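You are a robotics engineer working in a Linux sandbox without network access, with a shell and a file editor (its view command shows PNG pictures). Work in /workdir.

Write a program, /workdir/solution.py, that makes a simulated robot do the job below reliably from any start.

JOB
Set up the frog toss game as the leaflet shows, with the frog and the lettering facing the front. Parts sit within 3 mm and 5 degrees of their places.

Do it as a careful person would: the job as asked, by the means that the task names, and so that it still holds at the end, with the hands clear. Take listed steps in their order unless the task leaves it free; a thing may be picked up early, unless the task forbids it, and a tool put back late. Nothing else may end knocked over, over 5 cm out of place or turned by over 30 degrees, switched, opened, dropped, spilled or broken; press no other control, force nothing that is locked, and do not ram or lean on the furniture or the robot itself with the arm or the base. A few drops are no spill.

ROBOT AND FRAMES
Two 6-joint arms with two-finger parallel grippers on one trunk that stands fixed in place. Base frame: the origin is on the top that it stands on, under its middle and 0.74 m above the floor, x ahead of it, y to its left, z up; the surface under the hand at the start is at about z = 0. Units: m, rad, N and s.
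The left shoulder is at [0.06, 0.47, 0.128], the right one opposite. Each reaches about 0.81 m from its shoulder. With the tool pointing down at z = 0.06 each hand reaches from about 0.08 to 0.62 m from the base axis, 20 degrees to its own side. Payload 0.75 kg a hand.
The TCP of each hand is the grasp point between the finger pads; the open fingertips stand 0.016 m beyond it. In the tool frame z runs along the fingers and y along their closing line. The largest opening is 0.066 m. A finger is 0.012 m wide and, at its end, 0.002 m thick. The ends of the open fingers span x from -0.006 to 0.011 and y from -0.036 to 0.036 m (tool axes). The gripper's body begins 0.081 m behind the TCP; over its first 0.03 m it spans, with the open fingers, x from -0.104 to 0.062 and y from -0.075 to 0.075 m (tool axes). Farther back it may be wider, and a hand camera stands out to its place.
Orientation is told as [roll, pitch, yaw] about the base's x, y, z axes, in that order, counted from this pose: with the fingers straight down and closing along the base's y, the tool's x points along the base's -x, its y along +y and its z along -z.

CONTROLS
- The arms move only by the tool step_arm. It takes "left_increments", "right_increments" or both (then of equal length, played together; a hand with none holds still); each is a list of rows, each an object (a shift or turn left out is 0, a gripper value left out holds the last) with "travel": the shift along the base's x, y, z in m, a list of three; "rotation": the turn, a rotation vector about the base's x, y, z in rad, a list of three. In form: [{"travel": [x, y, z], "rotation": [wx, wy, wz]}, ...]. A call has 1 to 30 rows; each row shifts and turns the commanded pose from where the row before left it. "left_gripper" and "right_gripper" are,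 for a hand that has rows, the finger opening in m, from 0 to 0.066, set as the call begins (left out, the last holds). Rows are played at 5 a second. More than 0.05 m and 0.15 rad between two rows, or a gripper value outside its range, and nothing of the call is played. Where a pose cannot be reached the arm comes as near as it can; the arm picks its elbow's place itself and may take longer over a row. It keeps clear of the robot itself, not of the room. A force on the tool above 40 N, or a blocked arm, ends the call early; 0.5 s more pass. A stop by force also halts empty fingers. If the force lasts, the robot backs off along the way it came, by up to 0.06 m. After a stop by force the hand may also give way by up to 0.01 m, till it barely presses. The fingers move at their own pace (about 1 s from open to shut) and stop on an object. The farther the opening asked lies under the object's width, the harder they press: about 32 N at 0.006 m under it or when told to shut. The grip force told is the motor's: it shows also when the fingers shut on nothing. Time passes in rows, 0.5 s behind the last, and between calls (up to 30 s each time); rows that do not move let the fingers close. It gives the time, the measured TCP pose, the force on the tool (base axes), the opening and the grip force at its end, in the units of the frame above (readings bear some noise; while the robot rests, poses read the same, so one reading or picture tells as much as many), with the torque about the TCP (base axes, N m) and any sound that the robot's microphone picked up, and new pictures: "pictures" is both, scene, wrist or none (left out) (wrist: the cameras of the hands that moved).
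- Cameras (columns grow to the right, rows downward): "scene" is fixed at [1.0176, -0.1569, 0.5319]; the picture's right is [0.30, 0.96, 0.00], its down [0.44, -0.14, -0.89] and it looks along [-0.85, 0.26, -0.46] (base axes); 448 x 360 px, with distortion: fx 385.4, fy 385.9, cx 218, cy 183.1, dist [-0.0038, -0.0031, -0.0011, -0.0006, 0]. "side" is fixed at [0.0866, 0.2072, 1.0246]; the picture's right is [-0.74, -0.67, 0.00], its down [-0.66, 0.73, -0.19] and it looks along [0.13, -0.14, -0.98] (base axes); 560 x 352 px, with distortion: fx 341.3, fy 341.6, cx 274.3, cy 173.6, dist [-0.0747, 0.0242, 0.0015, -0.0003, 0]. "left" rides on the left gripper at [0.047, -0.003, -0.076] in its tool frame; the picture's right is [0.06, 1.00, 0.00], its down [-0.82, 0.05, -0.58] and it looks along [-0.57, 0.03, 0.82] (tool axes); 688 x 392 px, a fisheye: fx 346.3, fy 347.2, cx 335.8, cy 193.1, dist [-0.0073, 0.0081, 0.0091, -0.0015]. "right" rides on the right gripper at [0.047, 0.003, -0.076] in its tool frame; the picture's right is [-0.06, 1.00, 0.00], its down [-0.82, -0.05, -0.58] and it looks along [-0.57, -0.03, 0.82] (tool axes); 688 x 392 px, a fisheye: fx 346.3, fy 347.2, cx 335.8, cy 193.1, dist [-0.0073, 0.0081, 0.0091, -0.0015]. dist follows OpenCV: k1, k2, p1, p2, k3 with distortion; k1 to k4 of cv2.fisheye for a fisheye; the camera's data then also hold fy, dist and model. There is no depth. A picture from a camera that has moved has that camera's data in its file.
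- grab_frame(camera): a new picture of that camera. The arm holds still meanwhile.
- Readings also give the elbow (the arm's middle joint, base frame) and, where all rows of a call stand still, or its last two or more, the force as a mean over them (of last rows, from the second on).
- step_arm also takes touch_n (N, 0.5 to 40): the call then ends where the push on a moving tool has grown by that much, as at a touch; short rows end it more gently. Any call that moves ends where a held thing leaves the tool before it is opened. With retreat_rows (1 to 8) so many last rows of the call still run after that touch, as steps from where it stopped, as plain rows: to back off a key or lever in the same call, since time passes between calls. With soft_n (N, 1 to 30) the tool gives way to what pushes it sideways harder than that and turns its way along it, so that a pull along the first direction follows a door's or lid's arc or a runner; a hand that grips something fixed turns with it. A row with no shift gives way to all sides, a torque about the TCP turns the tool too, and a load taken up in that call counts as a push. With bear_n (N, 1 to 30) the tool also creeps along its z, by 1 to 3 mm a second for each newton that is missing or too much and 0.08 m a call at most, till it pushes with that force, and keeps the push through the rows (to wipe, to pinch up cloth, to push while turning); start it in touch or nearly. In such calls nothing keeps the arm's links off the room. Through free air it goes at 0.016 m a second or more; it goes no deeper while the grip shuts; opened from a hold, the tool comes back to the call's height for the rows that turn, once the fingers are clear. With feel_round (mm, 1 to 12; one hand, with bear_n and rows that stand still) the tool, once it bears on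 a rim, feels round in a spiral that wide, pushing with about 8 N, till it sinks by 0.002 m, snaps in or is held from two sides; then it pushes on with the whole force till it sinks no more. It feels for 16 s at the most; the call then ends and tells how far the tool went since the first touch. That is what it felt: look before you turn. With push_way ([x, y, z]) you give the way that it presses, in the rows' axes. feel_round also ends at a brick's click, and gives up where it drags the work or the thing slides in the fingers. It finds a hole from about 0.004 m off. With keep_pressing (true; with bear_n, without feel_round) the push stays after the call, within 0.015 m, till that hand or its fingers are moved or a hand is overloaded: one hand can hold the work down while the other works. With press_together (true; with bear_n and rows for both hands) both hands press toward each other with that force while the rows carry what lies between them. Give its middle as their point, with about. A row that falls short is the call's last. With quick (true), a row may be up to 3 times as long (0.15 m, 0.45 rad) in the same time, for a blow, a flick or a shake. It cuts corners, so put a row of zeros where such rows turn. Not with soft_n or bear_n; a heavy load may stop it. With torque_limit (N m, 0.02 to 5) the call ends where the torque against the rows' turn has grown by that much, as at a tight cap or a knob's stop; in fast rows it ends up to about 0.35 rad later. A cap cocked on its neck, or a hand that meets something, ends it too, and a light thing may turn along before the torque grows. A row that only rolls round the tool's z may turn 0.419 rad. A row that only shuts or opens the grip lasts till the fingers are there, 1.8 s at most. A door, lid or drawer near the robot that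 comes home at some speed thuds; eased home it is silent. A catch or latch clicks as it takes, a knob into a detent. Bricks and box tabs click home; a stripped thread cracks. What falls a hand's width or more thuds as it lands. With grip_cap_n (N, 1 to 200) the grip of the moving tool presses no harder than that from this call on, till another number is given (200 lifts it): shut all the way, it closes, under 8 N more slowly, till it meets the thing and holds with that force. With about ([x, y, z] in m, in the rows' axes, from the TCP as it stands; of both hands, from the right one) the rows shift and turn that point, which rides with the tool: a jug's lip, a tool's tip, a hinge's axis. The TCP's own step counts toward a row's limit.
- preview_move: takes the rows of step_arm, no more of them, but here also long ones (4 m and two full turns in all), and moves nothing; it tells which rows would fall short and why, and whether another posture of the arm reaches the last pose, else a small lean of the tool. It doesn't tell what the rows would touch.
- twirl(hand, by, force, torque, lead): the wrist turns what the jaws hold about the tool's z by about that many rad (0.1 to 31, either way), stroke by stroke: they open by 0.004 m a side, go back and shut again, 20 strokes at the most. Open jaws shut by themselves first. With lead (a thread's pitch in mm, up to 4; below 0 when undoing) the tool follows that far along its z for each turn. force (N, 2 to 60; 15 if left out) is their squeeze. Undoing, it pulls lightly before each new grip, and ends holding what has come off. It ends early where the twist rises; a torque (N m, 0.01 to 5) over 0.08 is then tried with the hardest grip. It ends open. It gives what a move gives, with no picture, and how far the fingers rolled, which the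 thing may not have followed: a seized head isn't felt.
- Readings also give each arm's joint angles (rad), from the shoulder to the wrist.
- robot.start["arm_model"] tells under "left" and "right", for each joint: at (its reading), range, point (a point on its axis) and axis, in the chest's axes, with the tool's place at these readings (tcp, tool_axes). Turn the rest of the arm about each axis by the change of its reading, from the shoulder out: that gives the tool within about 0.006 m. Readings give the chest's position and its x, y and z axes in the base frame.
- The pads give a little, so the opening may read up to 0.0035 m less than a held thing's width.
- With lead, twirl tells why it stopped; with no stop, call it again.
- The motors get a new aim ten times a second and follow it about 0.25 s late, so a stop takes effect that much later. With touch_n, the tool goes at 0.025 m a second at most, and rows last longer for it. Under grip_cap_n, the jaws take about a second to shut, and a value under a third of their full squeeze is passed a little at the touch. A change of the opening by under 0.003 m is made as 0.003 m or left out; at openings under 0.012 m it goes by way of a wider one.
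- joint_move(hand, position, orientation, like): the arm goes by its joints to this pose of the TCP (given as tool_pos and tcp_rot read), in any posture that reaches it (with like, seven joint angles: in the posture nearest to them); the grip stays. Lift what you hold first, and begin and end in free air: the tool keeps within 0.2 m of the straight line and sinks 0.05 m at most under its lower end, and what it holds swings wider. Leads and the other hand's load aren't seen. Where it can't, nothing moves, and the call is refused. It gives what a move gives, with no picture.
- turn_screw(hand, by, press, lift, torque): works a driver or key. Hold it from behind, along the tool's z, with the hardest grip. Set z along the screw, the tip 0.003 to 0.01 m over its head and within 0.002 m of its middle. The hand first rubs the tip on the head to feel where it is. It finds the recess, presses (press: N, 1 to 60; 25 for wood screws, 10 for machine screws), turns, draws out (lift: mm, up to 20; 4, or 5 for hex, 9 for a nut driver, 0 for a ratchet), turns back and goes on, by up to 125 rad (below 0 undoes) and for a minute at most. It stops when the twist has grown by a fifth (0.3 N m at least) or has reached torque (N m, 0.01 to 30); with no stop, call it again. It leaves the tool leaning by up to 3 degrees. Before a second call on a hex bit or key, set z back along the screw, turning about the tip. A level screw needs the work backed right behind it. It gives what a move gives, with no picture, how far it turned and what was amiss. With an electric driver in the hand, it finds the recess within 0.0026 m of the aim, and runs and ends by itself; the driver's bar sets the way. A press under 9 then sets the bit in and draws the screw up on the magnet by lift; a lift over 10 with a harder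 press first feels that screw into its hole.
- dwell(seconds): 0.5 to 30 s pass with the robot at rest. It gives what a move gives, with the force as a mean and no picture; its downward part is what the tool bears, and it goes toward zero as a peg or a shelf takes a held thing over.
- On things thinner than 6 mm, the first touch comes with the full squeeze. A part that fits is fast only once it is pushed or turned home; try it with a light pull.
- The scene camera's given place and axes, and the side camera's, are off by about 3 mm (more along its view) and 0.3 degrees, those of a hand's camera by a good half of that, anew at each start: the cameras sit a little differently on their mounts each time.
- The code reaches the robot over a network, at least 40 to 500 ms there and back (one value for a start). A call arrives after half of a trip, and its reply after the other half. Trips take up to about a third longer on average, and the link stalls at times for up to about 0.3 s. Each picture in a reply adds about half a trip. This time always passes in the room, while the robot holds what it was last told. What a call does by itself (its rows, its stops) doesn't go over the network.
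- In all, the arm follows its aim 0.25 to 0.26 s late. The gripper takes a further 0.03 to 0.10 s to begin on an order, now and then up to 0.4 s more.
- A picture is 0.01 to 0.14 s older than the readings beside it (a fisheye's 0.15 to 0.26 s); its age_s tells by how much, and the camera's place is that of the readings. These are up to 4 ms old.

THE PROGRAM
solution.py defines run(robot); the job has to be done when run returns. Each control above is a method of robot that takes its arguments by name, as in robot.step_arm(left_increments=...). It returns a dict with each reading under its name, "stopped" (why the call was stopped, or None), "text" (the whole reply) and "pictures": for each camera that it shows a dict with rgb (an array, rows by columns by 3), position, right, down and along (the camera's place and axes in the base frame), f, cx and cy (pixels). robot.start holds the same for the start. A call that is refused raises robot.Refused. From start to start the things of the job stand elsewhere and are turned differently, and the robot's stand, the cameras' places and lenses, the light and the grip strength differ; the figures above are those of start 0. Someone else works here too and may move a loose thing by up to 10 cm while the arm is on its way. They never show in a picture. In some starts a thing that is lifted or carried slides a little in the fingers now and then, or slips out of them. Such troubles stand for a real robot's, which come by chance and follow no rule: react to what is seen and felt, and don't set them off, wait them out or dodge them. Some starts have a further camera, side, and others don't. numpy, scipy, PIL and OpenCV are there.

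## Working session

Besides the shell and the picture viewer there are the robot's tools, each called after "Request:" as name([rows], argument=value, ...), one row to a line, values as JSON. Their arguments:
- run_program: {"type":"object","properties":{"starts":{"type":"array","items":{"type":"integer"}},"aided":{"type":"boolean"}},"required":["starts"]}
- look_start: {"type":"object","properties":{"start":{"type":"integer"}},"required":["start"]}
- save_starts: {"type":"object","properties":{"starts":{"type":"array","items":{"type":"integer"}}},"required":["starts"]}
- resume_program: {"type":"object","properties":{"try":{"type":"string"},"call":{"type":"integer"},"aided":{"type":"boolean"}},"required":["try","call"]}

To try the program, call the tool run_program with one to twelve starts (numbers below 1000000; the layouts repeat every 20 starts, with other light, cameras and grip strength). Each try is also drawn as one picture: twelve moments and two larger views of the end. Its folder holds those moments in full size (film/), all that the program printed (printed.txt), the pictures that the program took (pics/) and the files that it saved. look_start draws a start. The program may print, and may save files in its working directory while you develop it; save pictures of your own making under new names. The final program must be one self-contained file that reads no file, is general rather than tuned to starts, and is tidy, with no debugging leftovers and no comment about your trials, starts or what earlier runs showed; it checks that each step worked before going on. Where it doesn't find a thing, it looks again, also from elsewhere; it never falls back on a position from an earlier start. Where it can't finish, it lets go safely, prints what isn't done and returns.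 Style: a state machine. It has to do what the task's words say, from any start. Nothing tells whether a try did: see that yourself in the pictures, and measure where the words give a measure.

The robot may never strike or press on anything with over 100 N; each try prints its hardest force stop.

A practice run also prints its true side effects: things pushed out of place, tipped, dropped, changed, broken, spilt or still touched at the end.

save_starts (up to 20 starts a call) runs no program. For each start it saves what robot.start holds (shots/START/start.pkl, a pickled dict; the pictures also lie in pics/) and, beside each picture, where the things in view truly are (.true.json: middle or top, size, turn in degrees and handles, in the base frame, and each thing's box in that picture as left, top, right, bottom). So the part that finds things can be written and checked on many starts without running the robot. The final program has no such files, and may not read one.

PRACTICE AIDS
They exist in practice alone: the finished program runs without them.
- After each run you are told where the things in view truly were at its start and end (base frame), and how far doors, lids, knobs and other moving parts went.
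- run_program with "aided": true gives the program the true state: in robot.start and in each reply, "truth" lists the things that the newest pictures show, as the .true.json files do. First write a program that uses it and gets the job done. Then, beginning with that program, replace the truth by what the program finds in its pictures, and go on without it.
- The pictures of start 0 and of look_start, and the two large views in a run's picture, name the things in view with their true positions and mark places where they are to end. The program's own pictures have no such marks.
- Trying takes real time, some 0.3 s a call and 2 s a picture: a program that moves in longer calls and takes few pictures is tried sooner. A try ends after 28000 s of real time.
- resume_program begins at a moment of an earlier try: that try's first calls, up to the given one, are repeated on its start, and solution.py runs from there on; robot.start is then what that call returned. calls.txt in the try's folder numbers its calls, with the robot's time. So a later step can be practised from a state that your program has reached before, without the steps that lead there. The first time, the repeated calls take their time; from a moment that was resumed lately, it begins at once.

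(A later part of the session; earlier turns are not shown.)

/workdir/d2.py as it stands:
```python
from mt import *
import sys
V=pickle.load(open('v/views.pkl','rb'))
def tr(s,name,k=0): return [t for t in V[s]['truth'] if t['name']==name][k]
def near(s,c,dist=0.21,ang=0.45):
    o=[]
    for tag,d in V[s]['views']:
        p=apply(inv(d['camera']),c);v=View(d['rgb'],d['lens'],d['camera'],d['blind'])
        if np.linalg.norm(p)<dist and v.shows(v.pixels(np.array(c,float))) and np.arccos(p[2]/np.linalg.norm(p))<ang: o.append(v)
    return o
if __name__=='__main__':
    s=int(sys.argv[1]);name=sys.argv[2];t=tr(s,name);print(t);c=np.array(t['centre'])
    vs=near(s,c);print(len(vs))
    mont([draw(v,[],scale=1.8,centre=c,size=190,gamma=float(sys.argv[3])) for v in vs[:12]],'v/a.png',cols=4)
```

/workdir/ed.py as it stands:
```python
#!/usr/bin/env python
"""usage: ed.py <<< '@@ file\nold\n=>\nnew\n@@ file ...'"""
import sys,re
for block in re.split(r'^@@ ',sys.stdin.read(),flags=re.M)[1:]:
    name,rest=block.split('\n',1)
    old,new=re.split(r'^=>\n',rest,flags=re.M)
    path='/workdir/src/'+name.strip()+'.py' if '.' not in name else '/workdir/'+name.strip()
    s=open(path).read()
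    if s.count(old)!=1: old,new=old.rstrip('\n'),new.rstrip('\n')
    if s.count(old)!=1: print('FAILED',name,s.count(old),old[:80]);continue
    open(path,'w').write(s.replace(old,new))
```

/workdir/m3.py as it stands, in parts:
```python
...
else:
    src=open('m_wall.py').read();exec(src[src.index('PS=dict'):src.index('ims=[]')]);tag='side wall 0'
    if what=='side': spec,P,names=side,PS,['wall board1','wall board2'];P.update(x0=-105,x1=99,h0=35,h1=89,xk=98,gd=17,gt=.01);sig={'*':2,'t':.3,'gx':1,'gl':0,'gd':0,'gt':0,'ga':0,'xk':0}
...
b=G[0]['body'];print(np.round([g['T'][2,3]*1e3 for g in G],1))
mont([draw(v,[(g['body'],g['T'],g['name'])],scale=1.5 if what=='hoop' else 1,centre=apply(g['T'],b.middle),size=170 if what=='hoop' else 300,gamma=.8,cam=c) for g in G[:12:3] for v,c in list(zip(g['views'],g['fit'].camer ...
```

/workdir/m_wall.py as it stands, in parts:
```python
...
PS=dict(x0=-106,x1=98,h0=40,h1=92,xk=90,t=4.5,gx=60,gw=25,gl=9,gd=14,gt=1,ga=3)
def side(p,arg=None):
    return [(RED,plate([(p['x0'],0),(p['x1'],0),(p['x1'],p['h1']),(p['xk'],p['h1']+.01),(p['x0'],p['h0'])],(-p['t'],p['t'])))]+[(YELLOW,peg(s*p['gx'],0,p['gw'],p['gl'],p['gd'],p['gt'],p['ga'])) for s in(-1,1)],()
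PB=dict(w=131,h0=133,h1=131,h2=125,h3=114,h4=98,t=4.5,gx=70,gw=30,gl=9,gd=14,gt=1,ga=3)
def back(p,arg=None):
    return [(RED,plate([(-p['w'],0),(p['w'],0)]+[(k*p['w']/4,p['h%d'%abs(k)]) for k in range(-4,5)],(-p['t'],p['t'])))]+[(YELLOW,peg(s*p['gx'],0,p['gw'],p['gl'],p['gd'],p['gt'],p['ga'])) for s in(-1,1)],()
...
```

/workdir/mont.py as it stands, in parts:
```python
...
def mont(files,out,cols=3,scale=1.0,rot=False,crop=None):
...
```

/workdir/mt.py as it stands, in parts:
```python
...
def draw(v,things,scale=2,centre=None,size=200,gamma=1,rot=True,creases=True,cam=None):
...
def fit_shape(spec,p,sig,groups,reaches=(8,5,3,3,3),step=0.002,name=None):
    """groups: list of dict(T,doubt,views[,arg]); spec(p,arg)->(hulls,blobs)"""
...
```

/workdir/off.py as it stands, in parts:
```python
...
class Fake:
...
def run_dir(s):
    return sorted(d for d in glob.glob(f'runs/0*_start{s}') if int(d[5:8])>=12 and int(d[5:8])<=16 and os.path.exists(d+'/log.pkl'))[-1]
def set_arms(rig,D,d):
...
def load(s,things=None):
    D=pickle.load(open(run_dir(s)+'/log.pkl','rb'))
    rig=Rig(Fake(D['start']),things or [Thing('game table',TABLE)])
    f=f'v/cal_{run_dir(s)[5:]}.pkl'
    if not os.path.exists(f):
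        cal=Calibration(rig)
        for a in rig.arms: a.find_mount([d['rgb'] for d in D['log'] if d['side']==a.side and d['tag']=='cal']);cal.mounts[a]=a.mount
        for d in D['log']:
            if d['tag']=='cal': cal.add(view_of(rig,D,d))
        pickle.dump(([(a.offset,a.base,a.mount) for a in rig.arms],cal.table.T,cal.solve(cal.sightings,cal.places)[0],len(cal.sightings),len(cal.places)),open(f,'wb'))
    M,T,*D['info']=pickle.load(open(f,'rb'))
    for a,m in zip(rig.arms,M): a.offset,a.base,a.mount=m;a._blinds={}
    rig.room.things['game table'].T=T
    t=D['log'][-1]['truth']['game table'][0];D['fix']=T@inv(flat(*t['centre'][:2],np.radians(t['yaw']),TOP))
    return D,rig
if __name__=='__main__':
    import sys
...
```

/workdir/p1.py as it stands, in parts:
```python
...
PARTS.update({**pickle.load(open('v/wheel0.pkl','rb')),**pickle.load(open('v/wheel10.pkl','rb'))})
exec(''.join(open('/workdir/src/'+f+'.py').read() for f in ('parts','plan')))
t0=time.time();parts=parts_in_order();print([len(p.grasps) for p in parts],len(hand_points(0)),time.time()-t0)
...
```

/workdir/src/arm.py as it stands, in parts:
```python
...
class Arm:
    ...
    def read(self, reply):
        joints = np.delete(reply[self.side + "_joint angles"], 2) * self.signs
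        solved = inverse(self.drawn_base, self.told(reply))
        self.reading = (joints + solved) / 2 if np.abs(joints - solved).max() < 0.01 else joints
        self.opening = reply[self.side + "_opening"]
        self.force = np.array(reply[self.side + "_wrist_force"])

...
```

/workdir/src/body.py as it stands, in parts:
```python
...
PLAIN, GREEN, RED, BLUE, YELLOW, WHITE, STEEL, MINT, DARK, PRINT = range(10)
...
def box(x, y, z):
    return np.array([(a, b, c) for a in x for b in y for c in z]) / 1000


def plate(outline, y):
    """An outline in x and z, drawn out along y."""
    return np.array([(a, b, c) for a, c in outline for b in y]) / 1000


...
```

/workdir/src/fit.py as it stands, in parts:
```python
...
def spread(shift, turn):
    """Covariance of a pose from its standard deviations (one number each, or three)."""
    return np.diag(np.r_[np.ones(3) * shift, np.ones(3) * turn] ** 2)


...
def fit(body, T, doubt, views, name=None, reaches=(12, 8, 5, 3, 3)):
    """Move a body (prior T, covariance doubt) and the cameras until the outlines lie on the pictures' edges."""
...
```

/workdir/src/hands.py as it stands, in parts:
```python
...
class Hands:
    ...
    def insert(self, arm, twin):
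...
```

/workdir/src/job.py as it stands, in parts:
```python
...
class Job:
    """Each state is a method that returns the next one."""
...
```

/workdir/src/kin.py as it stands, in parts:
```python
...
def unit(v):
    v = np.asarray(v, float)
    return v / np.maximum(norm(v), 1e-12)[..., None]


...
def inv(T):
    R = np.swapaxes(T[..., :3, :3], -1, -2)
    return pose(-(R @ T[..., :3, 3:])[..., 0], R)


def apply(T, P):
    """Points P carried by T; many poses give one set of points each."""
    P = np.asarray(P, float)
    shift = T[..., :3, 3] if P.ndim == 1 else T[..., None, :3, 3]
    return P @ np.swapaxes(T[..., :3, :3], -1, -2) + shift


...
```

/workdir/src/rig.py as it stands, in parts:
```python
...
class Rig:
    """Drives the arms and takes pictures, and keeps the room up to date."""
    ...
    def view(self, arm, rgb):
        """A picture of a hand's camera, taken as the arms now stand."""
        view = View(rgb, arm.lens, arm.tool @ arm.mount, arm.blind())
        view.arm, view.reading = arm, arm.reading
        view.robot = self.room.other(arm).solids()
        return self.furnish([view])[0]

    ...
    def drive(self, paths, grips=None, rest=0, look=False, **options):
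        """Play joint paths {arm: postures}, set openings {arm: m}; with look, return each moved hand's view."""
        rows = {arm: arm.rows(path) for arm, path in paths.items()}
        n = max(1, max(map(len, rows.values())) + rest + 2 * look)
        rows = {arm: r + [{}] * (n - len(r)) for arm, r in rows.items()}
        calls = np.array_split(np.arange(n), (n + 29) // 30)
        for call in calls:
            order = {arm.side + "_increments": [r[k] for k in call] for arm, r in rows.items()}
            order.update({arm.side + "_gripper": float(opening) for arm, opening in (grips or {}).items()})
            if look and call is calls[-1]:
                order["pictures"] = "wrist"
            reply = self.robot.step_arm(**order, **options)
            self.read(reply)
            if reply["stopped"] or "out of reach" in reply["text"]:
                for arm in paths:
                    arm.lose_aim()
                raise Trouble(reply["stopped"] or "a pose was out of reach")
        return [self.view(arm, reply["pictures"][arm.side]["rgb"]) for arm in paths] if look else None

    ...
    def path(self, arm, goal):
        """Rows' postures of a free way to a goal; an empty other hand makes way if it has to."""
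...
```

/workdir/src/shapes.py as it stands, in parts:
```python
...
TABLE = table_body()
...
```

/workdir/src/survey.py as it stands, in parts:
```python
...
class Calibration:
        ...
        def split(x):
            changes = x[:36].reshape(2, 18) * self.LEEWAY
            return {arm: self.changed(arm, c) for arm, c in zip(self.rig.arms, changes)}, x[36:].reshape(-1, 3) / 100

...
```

View /workdir/runs/015_start17/film.png

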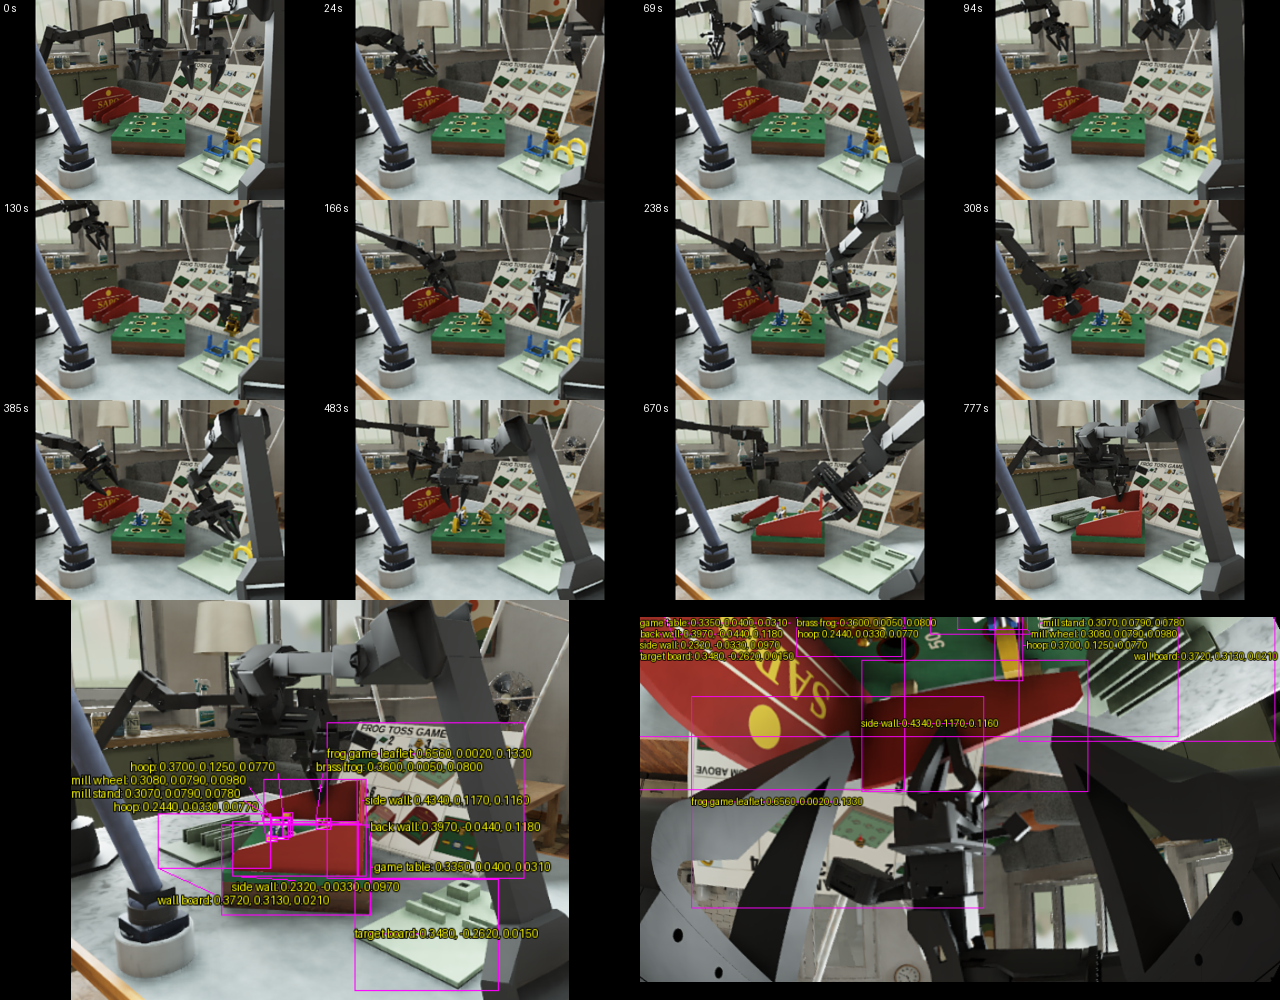

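```bash
cd /workdir && for s in 9 13 17; do echo == $s; awk '/STATE find back wall/{p=1} p' runs/015_start$s/notes.txt | grep -E "hover \[|probe \[|down \[|STATE insert|choice|placed|closed|REPLY" | cut -c1-200; done
```

```text
== 9
 451 c247 p114 choice left 0.009 0.029 0.954 [0.0 0.0 106.0] [0.0 0.0 -1.0]
 462 c254 p116 closed back wall 0.000609 0.009 0.0084 [-0.2 -0.1 -0.2 0.9 2.4 1.2]
 470 c257 p117 STATE insert back wall
 482 c270 p122 hover [-1.5 -1.7 20.8 -1.5 -1.8 19.9] [5.6 3.5 -0.7] q [0.2 0.5 -0.3 3.0 -6.6 -0.1] [-5.3 6.6 -7.6]
 484 c273 p124 probe [0.4 -0.7 15.9 0.4 -0.6 16.6] [-4.6 -4.1 0.4] q [2.1 7.8 8.9 -1.1 -7.6 1.9] [5.4 -8.6 6.4]
 491 c281 p126 hover [-0.1 0.6 20.0 -0.1 0.8 19.9] [1.0 -3.7 1.0] q [0.7 -0.6 0.7 -2.0 -1.9 0.9] [-0.5 -1.5 -3.8]
 493 c284 p128 probe [0.8 0.4 15.8 0.8 -0.3 16.5] [-4.7 -2.8 -4.8] q [0.9 7.4 7.8 -1.3 -5.7 -3.9] [5.0 -8.8 10.5]
 497 c289 p130 hover [-0.0 0.7 19.9 -0.0 0.1 20.4] [-3.2 -3.5 -4.1] q [0.2 -0.3 -0.2 -0.5 0.9 -3.3] [0.2 0.5 1.9]
 500 c292 p132 probe [1.2 0.5 15.6 1.2 -0.1 16.3] [-5.2 -0.7 -4.4] q [-0.3 7.5 10.6 -0.4 -8.1 -4.2] [3.5 -5.5 13.0]
 505 c299 p134 hover [0.1 0.8 20.5 0.1 -0.1 21.3] [-4.8 -6.5 -6.5] q [-0.5 1.1 0.1 0.6 -0.4 -6.5] [5.3 -8.6 -1.8]
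 508 c302 p136 probe [0.6 0.3 15.9 0.6 -0.2 16.6] [-4.7 -1.8 -3.9] q [1.8 7.9 8.6 -3.4 -8.3 -2.1] [5.1 -6.6 12.7]
 516 c312 p138 hover [1.1 -1.0 20.6 1.1 -1.1 21.5] [-6.4 -1.0 -0.8] q [0.8 2.8 -0.1 6.2 0.0 -0.6] [-7.5 11.2 -6.6]
 518 c315 p140 probe [-0.5 -0.8 15.9 -0.5 -0.5 16.6] [-4.4 -1.6 2.6] q [0.2 10.2 3.4 -0.9 -5.8 2.7] [4.4 -6.7 7.4]
 526 c325 p142 hover [1.2 0.3 19.2 1.2 0.5 19.8] [-3.4 -4.0 1.6] q [0.0 -0.5 -0.0 1.5 2.8 0.5] [3.5 -7.4 0.6]
 528 c328 p144 probe [0.7 -0.1 15.9 0.7 -0.0 16.6] [-4.7 -2.5 0.2] q [-0.2 8.9 6.0 1.2 -3.6 1.6] [2.6 -5.2 8.2]
 537 c338 p146 hover [-0.1 -0.1 21.6 -0.1 0.1 22.1] [-2.7 -2.2 1.0] q [0.4 -0.1 7.4 -0.1 -8.0 0.6] [-3.7 7.9 -7.3]
 539 c341 p148 probe [1.2 0.0 15.8 1.2 0.1 16.5] [-4.6 -0.8 0.8] q [-0.2 8.9 5.5 1.8 -2.1 1.1] [5.0 -8.2 10.3]
 545 c349 p150 hover [0.4 0.1 19.8 0.4 0.2 20.8] [-5.9 -4.6 0.0] q [0.0 5.0 -6.5 -0.4 6.3 0.7] [7.9 -13.5 0.9]
 547 c352 p152 probe [1.0 0.4 15.7 1.0 0.7 16.3] [-3.9 -3.0 2.0] q [0.1 9.0 6.7 -0.2 -2.3 0.4] [6.2 -7.0 10.4]
== 13
 389 c202 p102 choice left 0.009 0.029 1.01 [0.0 0.0 106.0] [-0.3 0.0 -1.0]
 399 c209 p104 closed back wall 0.000798 0.009 0.0085 [-0.3 -1.1 -0.6 -1.6 -0.8 0.4]
 408 c212 p105 STATE insert back wall
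 416 c221 p110 hover [-0.7 0.7 20.5 -0.7 0.3 19.6] [-6.5 1.6 -2.4] q [-0.6 -1.1 2.1 2.8 -2.2 -5.3] [-0.8 0.0 -6.0]
 418 c224 p112 probe [-0.8 -1.9 16.8 -0.8 -1.4 15.8] [-7.4 -3.9 3.7] q [-0.3 9.1 8.4 -2.7 -1.7 3.3] [1.9 -0.6 12.8]
 422 c230 p114 hover [-0.9 -0.2 20.2 -0.9 -0.1 20.1] [-1.3 -3.0 0.5] q [0.4 -0.5 -1.2 -0.0 0.6 0.7] [-2.4 6.9 -4.2]
 424 c233 p116 probe [0.9 1.8 9.3 0.9 1.7 9.2] [-0.4 1.4 -1.1] q [4.2 3.4 -5.3 -2.7 3.0 5.4] [-0.1 -2.3 2.0]
 426 c236 p118 down [0.2 0.0 -1.3 0.2 0.1 -2.1] [-6.2 -4.5 0.6] q [1.4 1.2 4.7 -0.3 -11.8 1.6] [1.0 0.0 4.7]
 430 c240 p120 placed back wall [-0.1 0.4 -1.9 -17.8 0.5 0.7]
 446 c244 p122 choice left 0.009 0.029 1.53 [12.0 0.0 42.0] [-0.3 0.0 -1.0]
 459 c253 p124 closed first side wall 0.00076 0.009 0.0081 [0.6 -0.4 0.0 -3.3 -0.4 2.8]
 479 c258 p125 STATE insert first side wall
 487 c266 p130 hover [-0.9 0.8 20.1 -1.2 0.8 20.8] [-9.3 6.9 2.3] q [0.3 -0.5 2.6 -0.4 -1.5 2.4] [-3.3 13.2 -6.2]
 489 c269 p132 probe [-0.7 -1.8 14.9 -0.9 -1.8 13.3] [8.9 -15.0 1.8] q [-0.5 0.7 10.7 -0.1 -2.0 0.7] [0.6 -1.3 6.7]
 496 c279 p134 hover [-1.0 -0.4 19.2 -1.4 -0.4 19.4] [-13.0 2.7 2.8] q [-0.7 -6.5 6.6 -1.3 -4.9 -0.5] [3.9 -16.6 -0.2]
 498 c282 p136 probe [-0.0 -1.9 15.6 -0.0 -1.9 13.8] [0.9 -15.2 -0.1] q [0.1 3.1 8.6 -1.4 -6.2 -0.9] [0.3 -0.3 6.0]
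 506 c292 p138 hover [0.4 -0.9 18.7 -0.4 -0.9 19.3] [-9.9 6.5 6.8] q [-0.8 -6.2 1.9 -3.7 -2.0 -0.4] [-2.9 13.0 -3.9]
 508 c295 p140 probe [-0.9 -1.0 15.3 -1.0 -1.0 14.3] [4.4 -8.8 0.2] q [1.3 9.0 3.2 -3.6 1.9 0.4] [-0.5 5.9 5.5]
 514 c304 p142 hover [0.2 0.3 19.4 0.7 0.3 19.2] [0.2 -1.3 -3.9] q [0.5 -0.6 -1.0 -1.6 -0.3 -0.1] [1.3 -4.9 -1.7]
 516 c307 p144 probe [1.2 -0.8 15.1 1.4 -0.8 13.7] [11.6 -13.2 -0.9] q [0.8 5.9 4.0 -1.7 -6.3 0.0] [0.6 -4.8 10.8]
 524 c317 p146 hover [-3.1 -0.1 22.0 -3.8 -0.1 22.2] [-35.4 6.2 6.0] q [0.3 -1.4 0.4 0.4 3.3 -0.4] [0.3 -0.7 2.8]
 530 c327 p148 hover [3.1 0.9 15.3 4.0 0.9 15.2] [26.8 -4.9 -7.5] q [0.2 -0.1 -8.1 -1.9 -0.8 0.9] [0.5 0.7 -5.3]
 537 c337 p150 hover [1.0 1.5 17.6 0.5 1.5 18.5] [-3.3 8.2 4.2] q [-1.0 -3.4 0.7 3.5 -7.2 0.2] [-4.3 15.8 -4.9]
 539 c340 p152 probe [3.2 -0.5 15.1 3.1 -0.5 13.9] [16.0 -12.1 1.2] q [-0.1 7.8 1.9 -3.1 -10.3 0.8] [0.0 1.7 8.9]
 547 c350 p154 hover [-1.5 0.3 19.0 -1.7 0.3 19.6] [-13.0 6.7 1.6] q [0.3 -0.1 -4.3 3.1 8.1 0.5] [3.1 -10.5 -0.1]
 549 c353 p156 probe [-1.0 -1.8 15.5 -1.2 -1.8 14.0] [-11.1 -10.6 1.3] q [-1.9 7.7 1.8 2.5 1.7 -4.5] [-2.6 11.2 3.7]
== 17
 487 c238 p120 choice left 0.009 0.029 5.16 [0.0 0.0 106.0] [0.5 0.0 -0.9]
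 502 c248 p122 closed back wall 0.000629 0.009 0.0084 [0.5 0.9 -0.5 -1.4 -2.0 10.7]
 539 c256 p125 choice right 0.009 0.029 2.41 [25.0 0.0 104.6] [-0.7 0.0 -0.7]
 559 c264 p127 closed back wall 0.000838 0.009 0.0084 [-0.3 -0.5 0.4 4.6 0.4 -3.5]
 565 c268 p128 STATE insert back wall
 577 c281 p133 hover [2.8 1.4 16.0 2.8 0.2 17.7] [-3.3 12.5 -8.4] q [-0.5 0.2 -2.5 -0.0 -6.1 -4.7] [-0.8 -3.1 -4.7]
 585 c291 p135 hover [-1.2 0.3 22.0 -1.2 0.4 21.2] [0.1 -6.9 0.7] q [0.1 -0.0 0.6 0.5 3.1 2.0] [1.0 2.1 -0.9]
 587 c294 p137 probe [-3.0 -2.8 16.6 -3.0 -1.1 16.8] [2.9 3.9 12.3] q [3.4 6.4 3.2 6.0 16.0 3.1] [1.7 2.0 6.6]
 596 c304 p139 hover [-1.1 0.5 21.5 -1.1 0.4 21.2] [-0.6 -3.7 -0.9] q [0.9 -0.1 1.5 3.4 2.9 -0.3] [2.0 1.3 -3.3]
 598 c307 p141 probe [-2.5 -0.2 17.1 -2.5 -0.2 16.4] [5.1 -1.8 0.1] q [-1.3 8.0 0.8 26.3 7.2 -21.5] [1.0 1.9 7.2]
 604 c314 p143 hover [0.2 0.3 19.9 0.2 -0.4 19.6] [3.4 0.1 -4.6] q [-0.8 1.3 -4.6 9.5 3.9 -14.0] [1.7 5.2 1.6]
 606 c317 p145 probe [-0.1 1.9 10.1 -0.1 1.0 9.8] [-2.3 -4.5 -6.1] q [-0.1 1.1 -4.5 12.6 3.8 -12.9] [0.1 0.3 3.1]
 609 c320 p147 down [-0.4 1.8 -0.8 -0.4 1.1 -0.7] [0.5 1.4 -5.0] q [2.9 1.7 -0.5 6.1 1.1 -8.5] [-0.8 2.1 2.6]
 612 c324 p149 placed back wall [-0.0 0.7 -1.4 5.9 6.2 2.8]
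 620 c326 p151 choice left 0.009 0.029 1.19 [12.0 0.0 42.0] [0.3 0.0 -1.0]
 631 c334 p153 closed first side wall 0.000584 0.009 0.0081 [0.6 -0.5 -0.0 -2.9 0.9 2.3]
 648 c339 p154 STATE insert first side wall
 656 c348 p159 hover [0.6 -0.1 19.7 1.0 -0.1 20.2] [-8.6 4.3 -3.8] q [0.7 0.8 -2.5 -0.7 2.9 0.7] [0.6 -3.0 -0.9]
 659 c351 p161 probe [-0.5 -0.6 8.3 -1.0 -0.6 8.2] [7.2 -9.8 4.7] q [0.6 -1.0 -2.0 0.8 1.6 1.0] [0.2 0.5 3.1]
 661 c354 p163 down [-0.6 1.9 -2.7 -1.3 1.8 0.6] [-12.4 -29.1 5.6] q [0.5 1.5 3.2 -1.9 -7.3 -1.1] [0.3 -3.1 7.5]
 665 c358 p165 placed first side wall [2.1 -0.7 -1.4 -8.7 -37.6 6.8]
 674 c360 p167 choice left 0.009 0.029 1.14 [12.0 0.0 42.0] [0.0 0.0 -1.0]
 688 c371 p169 closed second side wall 0.000562 0.009 0.0081 [0.5 0.4 0.3 0.5 -1.9 4.6]
 694 c374 p170 STATE insert second side wall
 707 c387 p175 hover [-2.6 1.3 10.7 -4.3 1.3 14.8] [0.9 -59.7 15.2] q [0.8 1.1 -15.5 -1.9 13.8 3.5] [7.9 -7.9 1.9]
 714 c396 p177 hover [0.6 -0.7 20.8 -0.1 -0.7 19.3] [8.4 10.5 5.2] q [-0.2 0.9 -1.1 0.4 -1.0 1.4] [-12.4 11.3 -4.1]
 716 c399 p179 probe [-1.0 2.1 14.6 -1.5 2.1 16.6] [-6.3 -18.9 4.1] q [-0.9 5.4 10.3 0.8 -5.6 2.1] [12.2 -11.4 4.3]
 722 c406 p181 hover [-0.1 -0.5 21.6 0.4 -0.5 20.3] [5.1 11.9 -3.6] q [0.0 -0.1 1.2 -0.2 0.1 -1.1] [-6.1 6.0 -4.8]
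 724 c409 p183 probe [-1.2 2.0 13.6 -1.2 2.0 16.5] [-13.8 -21.4 0.2] q [-2.1 3.8 13.1 3.3 -9.4 -3.0] [12.8 -10.4 3.0]
 733 c419 p185 hover [-1.0 -2.0 20.3 0.1 -2.0 18.3] [11.5 11.4 -9.6] q [0.1 -0.7 -4.6 -3.3 -2.9 -2.1] [-11.6 10.7 -4.6]
 735 c422 p187 probe [0.7 -0.1 15.2 -0.5 -0.1 16.4] [-5.9 -10.2 9.9] q [-0.4 8.2 6.8 0.2 -11.4 2.3] [11.7 -9.8 5.4]
 744 c432 p189 hover [1.1 -1.9 22.4 1.3 -1.9 20.7] [1.2 22.9 -1.9] q [0.2 0.6 2.5 0.3 -4.6 0.1] [-9.1 8.2 -5.6]
 746 c435 p191 probe [-1.7 1.2 14.3 -2.0 1.2 16.4] [-2.0 -27.1 2.4] q [-0.4 6.2 8.0 -2.3 -10.4 0.6] [13.7 -10.5 3.7]
 754 c445 p193 hover [0.6 -0.2 19.2 1.0 -0.2 18.9] [-3.7 9.4 -3.4] q [0.3 0.7 -5.1 0.7 6.0 -2.1] [7.9 -6.7 2.7]
 757 c448 p195 probe [-1.8 1.7 14.1 -1.1 1.7 16.6] [-14.5 -16.9 -6.0] q [-2.7 8.8 2.9 4.0 -0.7 -3.7] [10.3 -8.3 6.6]
 763 c455 p197 hover [1.7 -0.4 19.5 1.6 -0.4 19.2] [-6.7 14.2 0.3] q [-0.5 1.1 -2.8 1.0 2.3 -0.3] [-8.4 8.0 -5.6]
 765 c458 p199 probe [-1.5 1.6 14.5 -1.9 1.6 16.3] [-2.5 -21.5 3.7] q [-0.6 6.4 7.8 -0.2 -4.2 -2.3] [12.5 -9.8 5.7]
 774 c468 p201 hover [1.3 -1.6 21.6 1.3 -1.6 20.2] [2.9 15.7 0.5] q [-0.0 1.2 -1.1 0.3 -3.4 2.6] [-7.6 7.2 -1.6]
 776 c471 p203 probe [-0.6 1.2 14.6 -1.1 1.2 16.5] [-7.7 -16.1 4.3] q [-2.4 4.5 11.0 5.8 -11.3 0.3] [12.1 -10.8 3.9]
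```

```bash
cd /workdir && cat > lg.py <<'E'
# tools for the logs of x_dev runs
from off import *
import sys,time
exec(''.join(open('/workdir/src/'+f+'.py').read() for f in ('parts','plan','scout','hands','job')))
Rig.note=lambda *a:None
def openlog(d):
    if not os.path.isdir(d): d=sorted(glob.glob(f'runs/*{d}'))[-1]
    D=pickle.load(open(d+'/log.pkl','rb'));job=Job(Fake(D['start']));job.room.fixed.pop('unseen')
    for a,o,b,m in zip(job.rig.arms,D['offset'],D['base'],D['mount']): a.offset,a.base,a.mount=o,b,m
    job.D=D;return job
def at(job,k):
    d=job.D['log'][k];rig=job.rig
    for n,T in d['things'].items(): job.room.things[n].T=T
    for a,q,o,l in zip(rig.arms,d['q'],d['openings'],d['load']):
        a.reading=q-a.offset;a.goal=a.q;a.opening=o;a.load=l and job.room.things[l]
        if l: a.grasp=inv(a.load.T)@a.tool
    v=rig.view(rig.arms[d['side']=='right'],cv2.imdecode(d['jpg'],1));v.tag=d['tag'];return v
def snap(v,reaches=(8,5,3,3)):
    "correct the camera by the table"
    v.doubt=spread(.002,.008);F=fit(TABLE,v.room['game table'][1],spread(1e-5,1e-5),[v],'game table',reaches);v.camera=F.cameras[0];v.doubt=F.covariance[6:,6:];return v
if __name__=='__main__':
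    # lg.py run scale cols size k k k ... ; size 0 = whole picture
    job=openlog(sys.argv[1]);sc=float(sys.argv[2]);size=int(sys.argv[4]);ims=[]
    for k in sys.argv[5:]:
        bare=k.endswith('b');k=int(k.rstrip('b'));v=at(job,k);name=' '.join(v.tag.split()[1:]);t=job.room.things.get(name)
        ok=t is not None and t.T is not None
        im=draw(v,[(t.body,t.T,name)] if ok and not bare else [],sc,t.centre if ok and size else None,size,gamma=.8)
        cv2.putText(im,f'{k}{v.tag} {v.arm.side[0]}',(3,12),0,.45,(0,255,255),1);ims.append(im)
    mont(ims,'v/a.png',cols=int(sys.argv[3]))
E
python lg.py 015_start9 1.3 2 0 120b 121b 122b 123b
```

```text
(no output)
```

View /workdir/v/a.png

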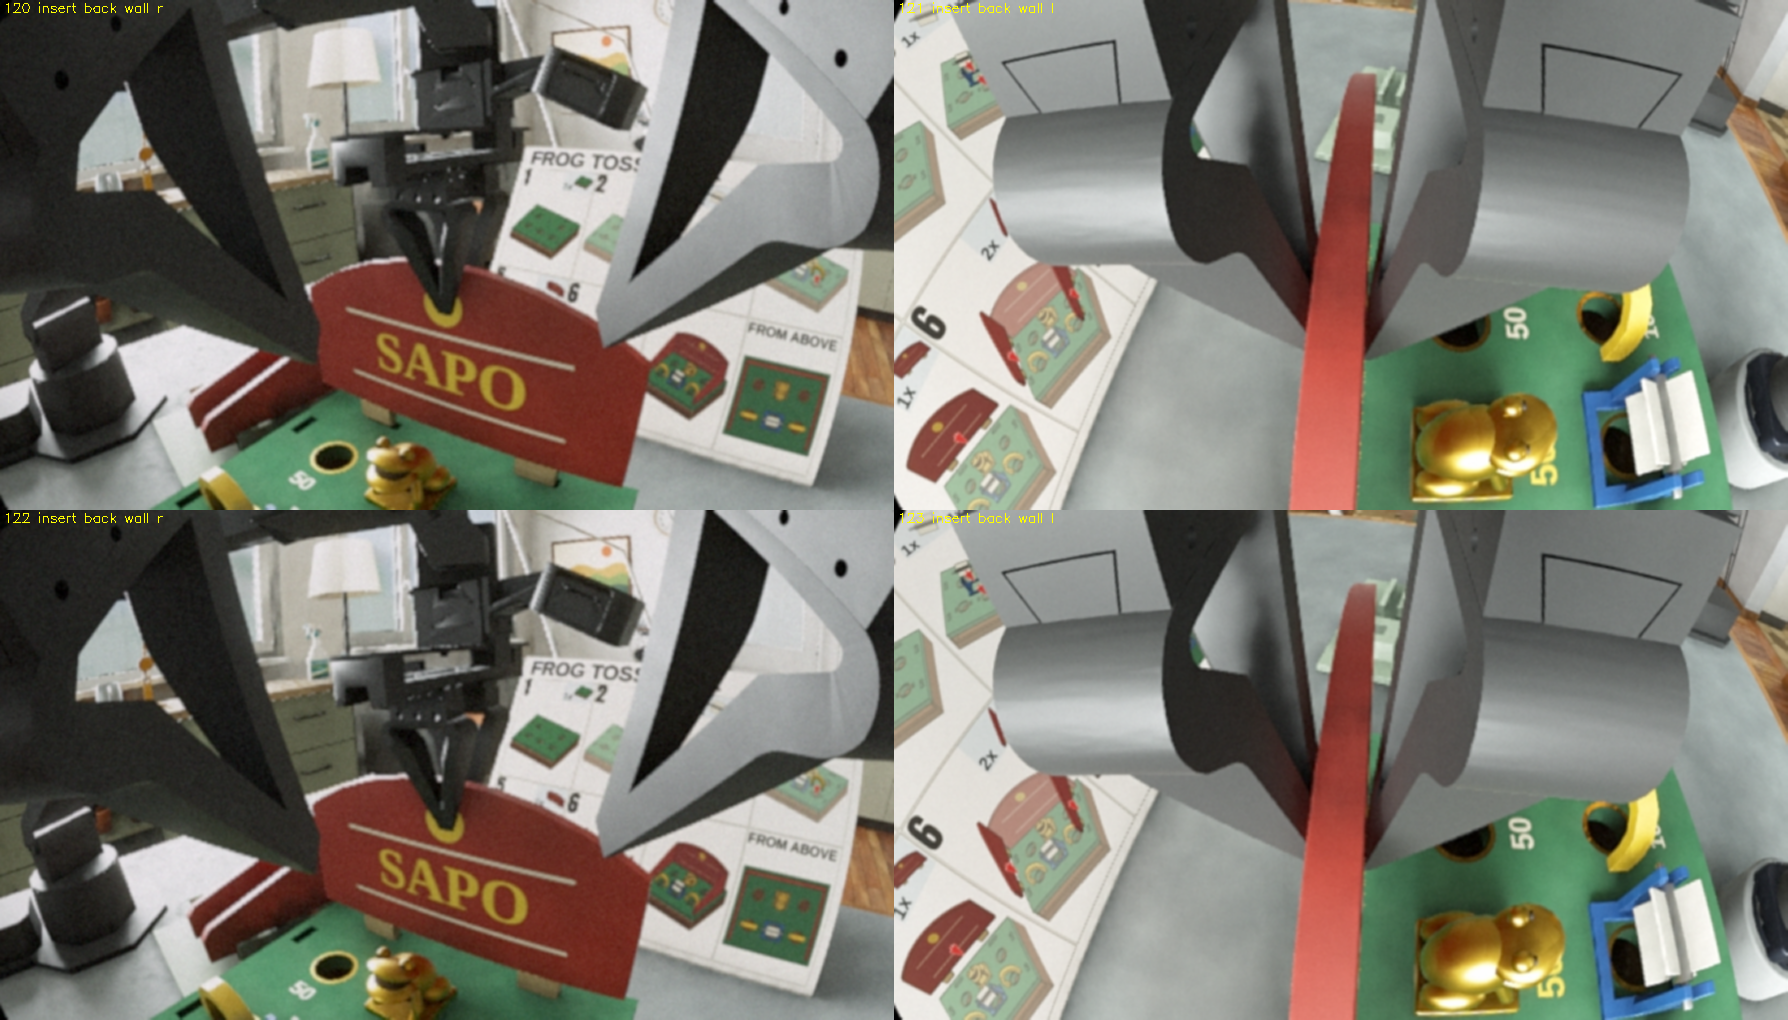

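```bash
cd /workdir && cat > m4.py <<'E'
from lg import *
what=sys.argv[1];src=open('m_wall.py').read();exec(src[src.index('PS=dict'):src.index('ims=[]')])
def tabs(p): return [(YELLOW,np.vstack([box(s*p['gx']+np.array([-1,1])*p['gw']/2,(-p['gl']/2,p['gl']/2),(0,p['ga']-p['gd'])),box(s*p['gx']+np.array([-1,1])*(p['gw']/2-p['gt']),(p['gu']-p['gl']/2,p['gl']/2-p['gu']),(-p['gd'],))])) for s in (-1,1)]
def side(p,arg=None): return [(RED,plate([(p['x0'],0),(p['x1'],0),(p['x1'],p['h1']),(p['xk'],p['h2']),(p['x0'],p['h0'])],(-p['t'],p['t'])))]+tabs(p),()
def back2(p,arg=None): return [back(p)[0][0]]+tabs(p),()
if what=='side': spec,P=side,PS;P.update(x0=-105,x1=99,h0=33,h1=88,xk=90,h2=87.5,gd=17.5,gt=.3,gu=.3);sig={'*':2,'t':.3,'gx':.01,'gl':.5,'gd':1,'gt':1,'gu':1,'ga':0}
else: spec,P=back2,PB;P.update(h0=130,h1=127.7,h2=120.9,h3=108.8,h4=91.2,gd=17.5,gt=.3,gu=.3);sig={'*':2,'t':.3,'gx':.5,'gl':.5,'gd':1,'gt':1,'gu':1,'ga':0}
G=[]
for r in sys.argv[2:]:
    job=openlog(r);L=job.D['log'];ks=[k for k in range(len(L)-1) if 'insert' in L[k]['tag'] and what+' wall' in L[k]['tag'] and L[k+1]['time']-L[k]['time']<.7 and L[k]['side']!=L[k+1]['side'] and L[k+1]['tag']==L[k]['tag']]
    for k in ks[::2]:
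        vs=[snap(at(job,j)) for j in (k,k+1)];name=' '.join(vs[0].tag.split()[1:])
        G.append(dict(T=job.room.things[name].T,doubt=spread(.003,.03),views=vs,name=name))
p=fit_shape(spec,P,sig,G,(6,5,4,3,3,3,3,3),step=.002)
b=G[0]['body'];print(np.round([apply(g['T'],b.corners)[:,2].min()*1e3-62 for g in G],1))
n=len(G)
mont([draw(g['views'][0],[(g['body'],g['T'],g['name'])],scale=2,centre=apply(g['T'],b.middle),size=400,gamma=.8,cam=g['fit'].cameras[0])[150:650] for g in (G[1],G[n//3+1],G[2*n//3],G[-1])],f'v/m_{what}.png',cols=2)
E
export OMP_NUM_THREADS=1; (python m4.py side 015_start13 015_start17 > v/o1.txt 2>&1 &  python m4.py back 015_start9 015_start13 015_start17 > v/o2.txt 2>&1; wait); cat v/o1.txt v/o2.txt
```

```text
share [0.88 0.92 0.91 0.9  0.89 0.89 0.9  0.91 0.85 0.9  0.88 0.85 0.84 0.85] 0.87
x0=-104.77, x1=98.57, h0=28.22, h1=87.28, xk=81.59?, t=4.49, gx=60.00?, gw=25.34, gl=8.62?, gd=17.51?, gt=1.63?, h2=85.81, gu=0.31?
[16.8  0.4  3.4  0.   1.1  0.9  0.8  3.5 18.3 -8.7 17.3  3.5  4.5  2.4  4.8  2.7  3.2  4.3]
share [0.93 0.9  0.93 0.9  0.9  0.91 0.93 0.91 0.92 0.76 0.8  0.81 0.92 0.91] 0.89
w=130.90, h0=128.72, h1=126.38, h2=119.25, h3=107.34, h4=89.91, t=4.40, gx=70.04, gw=30.33, gl=9.11?, gd=17.30?, gt=0.91?, gu=0.89?
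[ 22.7  -0.1  -0.3  -0.3   0.   -0.   -0.2  -0.2  -0.4  20.4  -0.   -6.6  13.5   5.1   5.3   3.7 -16.4]
```

View /workdir/v/m_side.png

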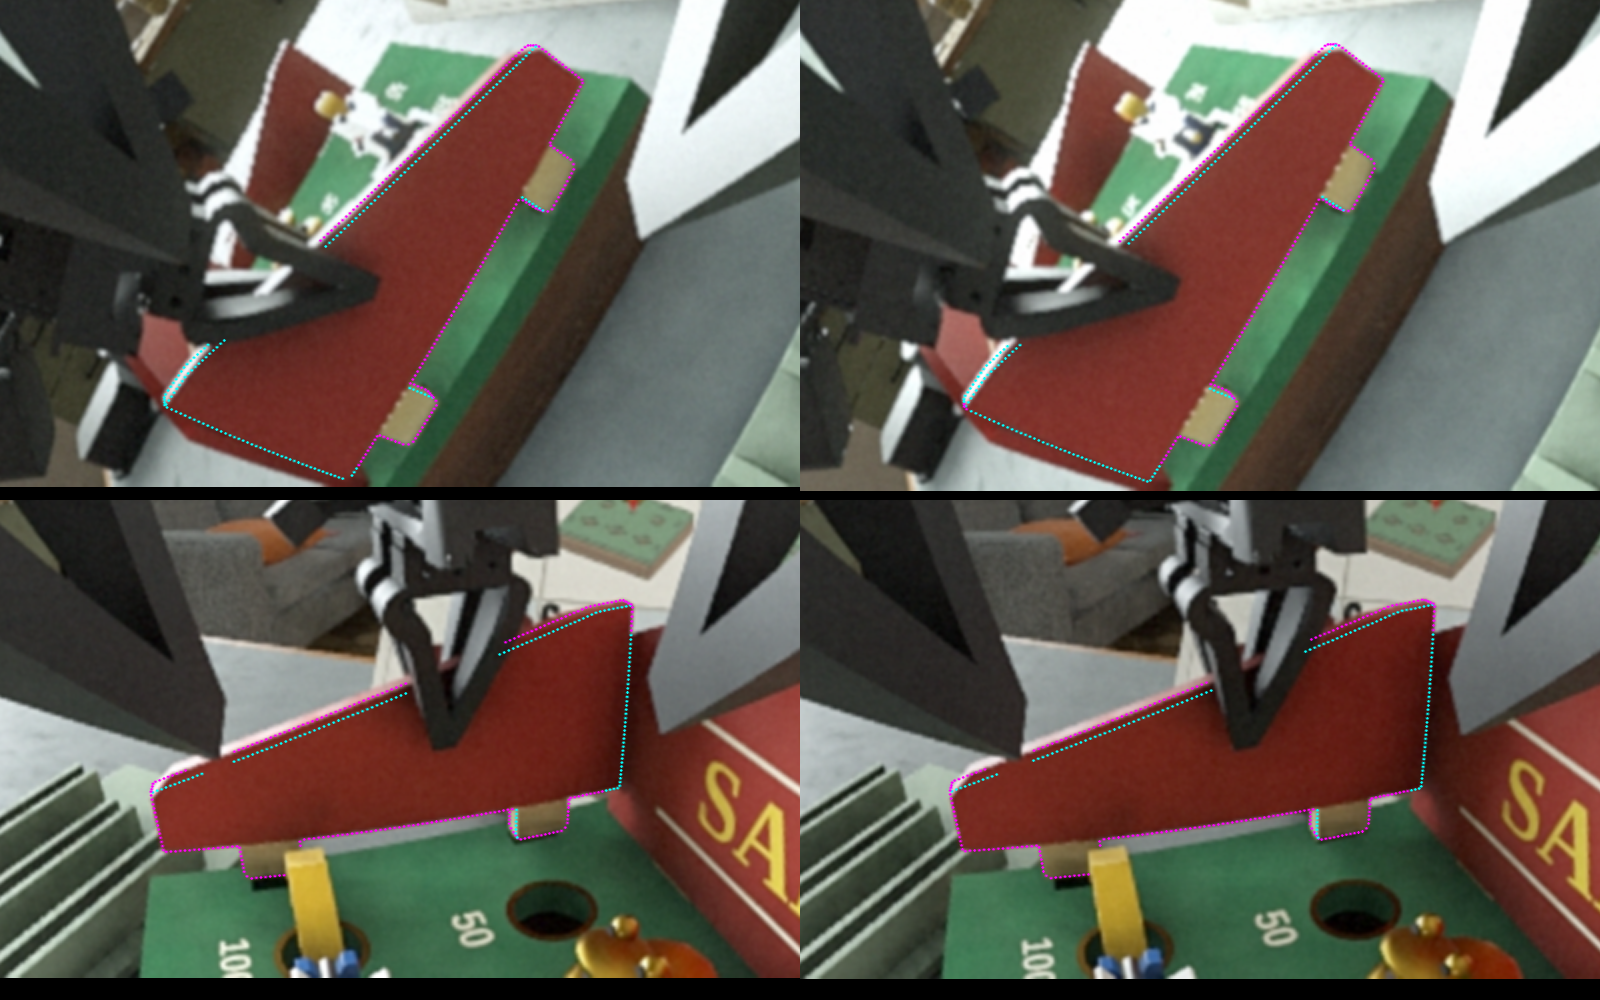

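```bash
cd /workdir && ./ed.py <<'E'
@@ body
        found = [(e[:, :3], out, e[:, 12], (one & two)[keep])]
=>
        # Red lacquer that faces up turns white at a glancing angle, so the outline there has no sure colour.
        face = np.where(one[keep, None], e[:, 6:9], e[:, 9:12])
        glancing = (e[:, 12] == RED) & (face[:, 2] > 0.5) & (np.abs(np.sum(face * unit(sight), 1) + 0.33) < 0.28)
        found = [(e[:, :3], out, np.where(glancing, PLAIN, e[:, 12]), (one & two)[keep])]
E
./ed.py <<'E'
@@ m4.py
if what=='side': spec,P=side,PS;P.update(x0=-105,x1=99,h0=33,h1=88,xk=90,h2=87.5,gd=17.5,gt=.3,gu=.3);sig={'*':2,'t':.3,'gx':.01,'gl':.5,'gd':1,'gt':1,'gu':1,'ga':0}
=>
def side(p,arg=None):
    x=np.linspace(p['x0'],p['x1'],9);return [(RED,plate([(x[k],0),(x[k+1],0),(x[k+1],p['h%d'%(k+1)]),(x[k],p['h%d'%k])],(-p['t'],p['t']))) for k in range(8)]+tabs(p),()
if what=='side': spec,P=side,PS;P.pop('xk');P.update({'h%d'%k:31+k*7.3 for k in range(9)},x0=-105,x1=99,gd=17.5,gt=1,gu=1);sig={'*':2,'t':.3,'gx':.01,'gl':.5,'gd':1,'gt':1,'gu':1,'ga':1}
@@ m4.py
p=fit_shape(spec,P,sig,G,(6,5,4,3,3,3,3,3),step=.002)
=>
    for k in [k for k in range(len(L)-1) if 'find' in L[k]['tag'] and what+' wall' in L[k]['tag'] and 'pick' in L[k+1]['tag']]:
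        vs=[at(job,j) for j in (k-1,k,k+1)];name=' '.join(vs[0].tag.split()[1:])
        for v in vs: v.doubt=spread(.0005,.002)
        G.insert(0,dict(T=job.room.things[name].T,doubt=spread(.003,.03),views=vs,name=name))
p=fit_shape(spec,P,sig,G,(6,5,4,3,3,3,3,3,3,3),step=.002)
E
export OMP_NUM_THREADS=1; (python m4.py side 015_start13 015_start17 > v/o1.txt 2>&1 &  python m4.py back 015_start9 015_start13 015_start17 > v/o2.txt 2>&1; wait); cat v/o1.txt v/o2.txt
```

```text
share [0.92 0.9  0.94 0.94 0.91 0.93 0.89 0.86 0.9  0.96 0.93 0.89 0.96 0.9 ] 0.9
x0=-104.70, x1=98.58, h0=29.30, h1=40.42, t=4.31, gx=60.00?, gw=25.15, gl=8.03?, gd=17.85?, gt=1.01?, ga=3.50?, h2=47.38, h3=54.87, h4=62.29, h5=70.23, h6=77.76, h7=84.45, h8=87.05, gu=0.92?
[-55.9 -55.7 -52.3  16.5   0.6   2.8   0.7   0.6   0.7   0.5   2.8  18.2  -8.1  17.8   4.4   4.7   3.4   5.    3.5   3.7   4.5]
share [0.88 0.9  0.92 0.97 0.92 0.93 0.93 0.9  0.92 0.92 0.96 0.94 0.94 0.87] 0.91
w=131.01, h0=128.95, h1=126.61, h2=119.60, h3=107.39, h4=90.06, t=4.37, gx=70.08, gw=30.41, gl=9.01?, gd=17.38?, gt=0.89?, gu=0.88?
[ 34.4 -55.  -55.8 -57.9  22.6  -0.3  -0.4  -0.5  -0.4  -0.1  -0.3  -0.4  -0.5  20.1  -0.3  -6.8  13.    4.9   5.1   3.5 -16.6]
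```

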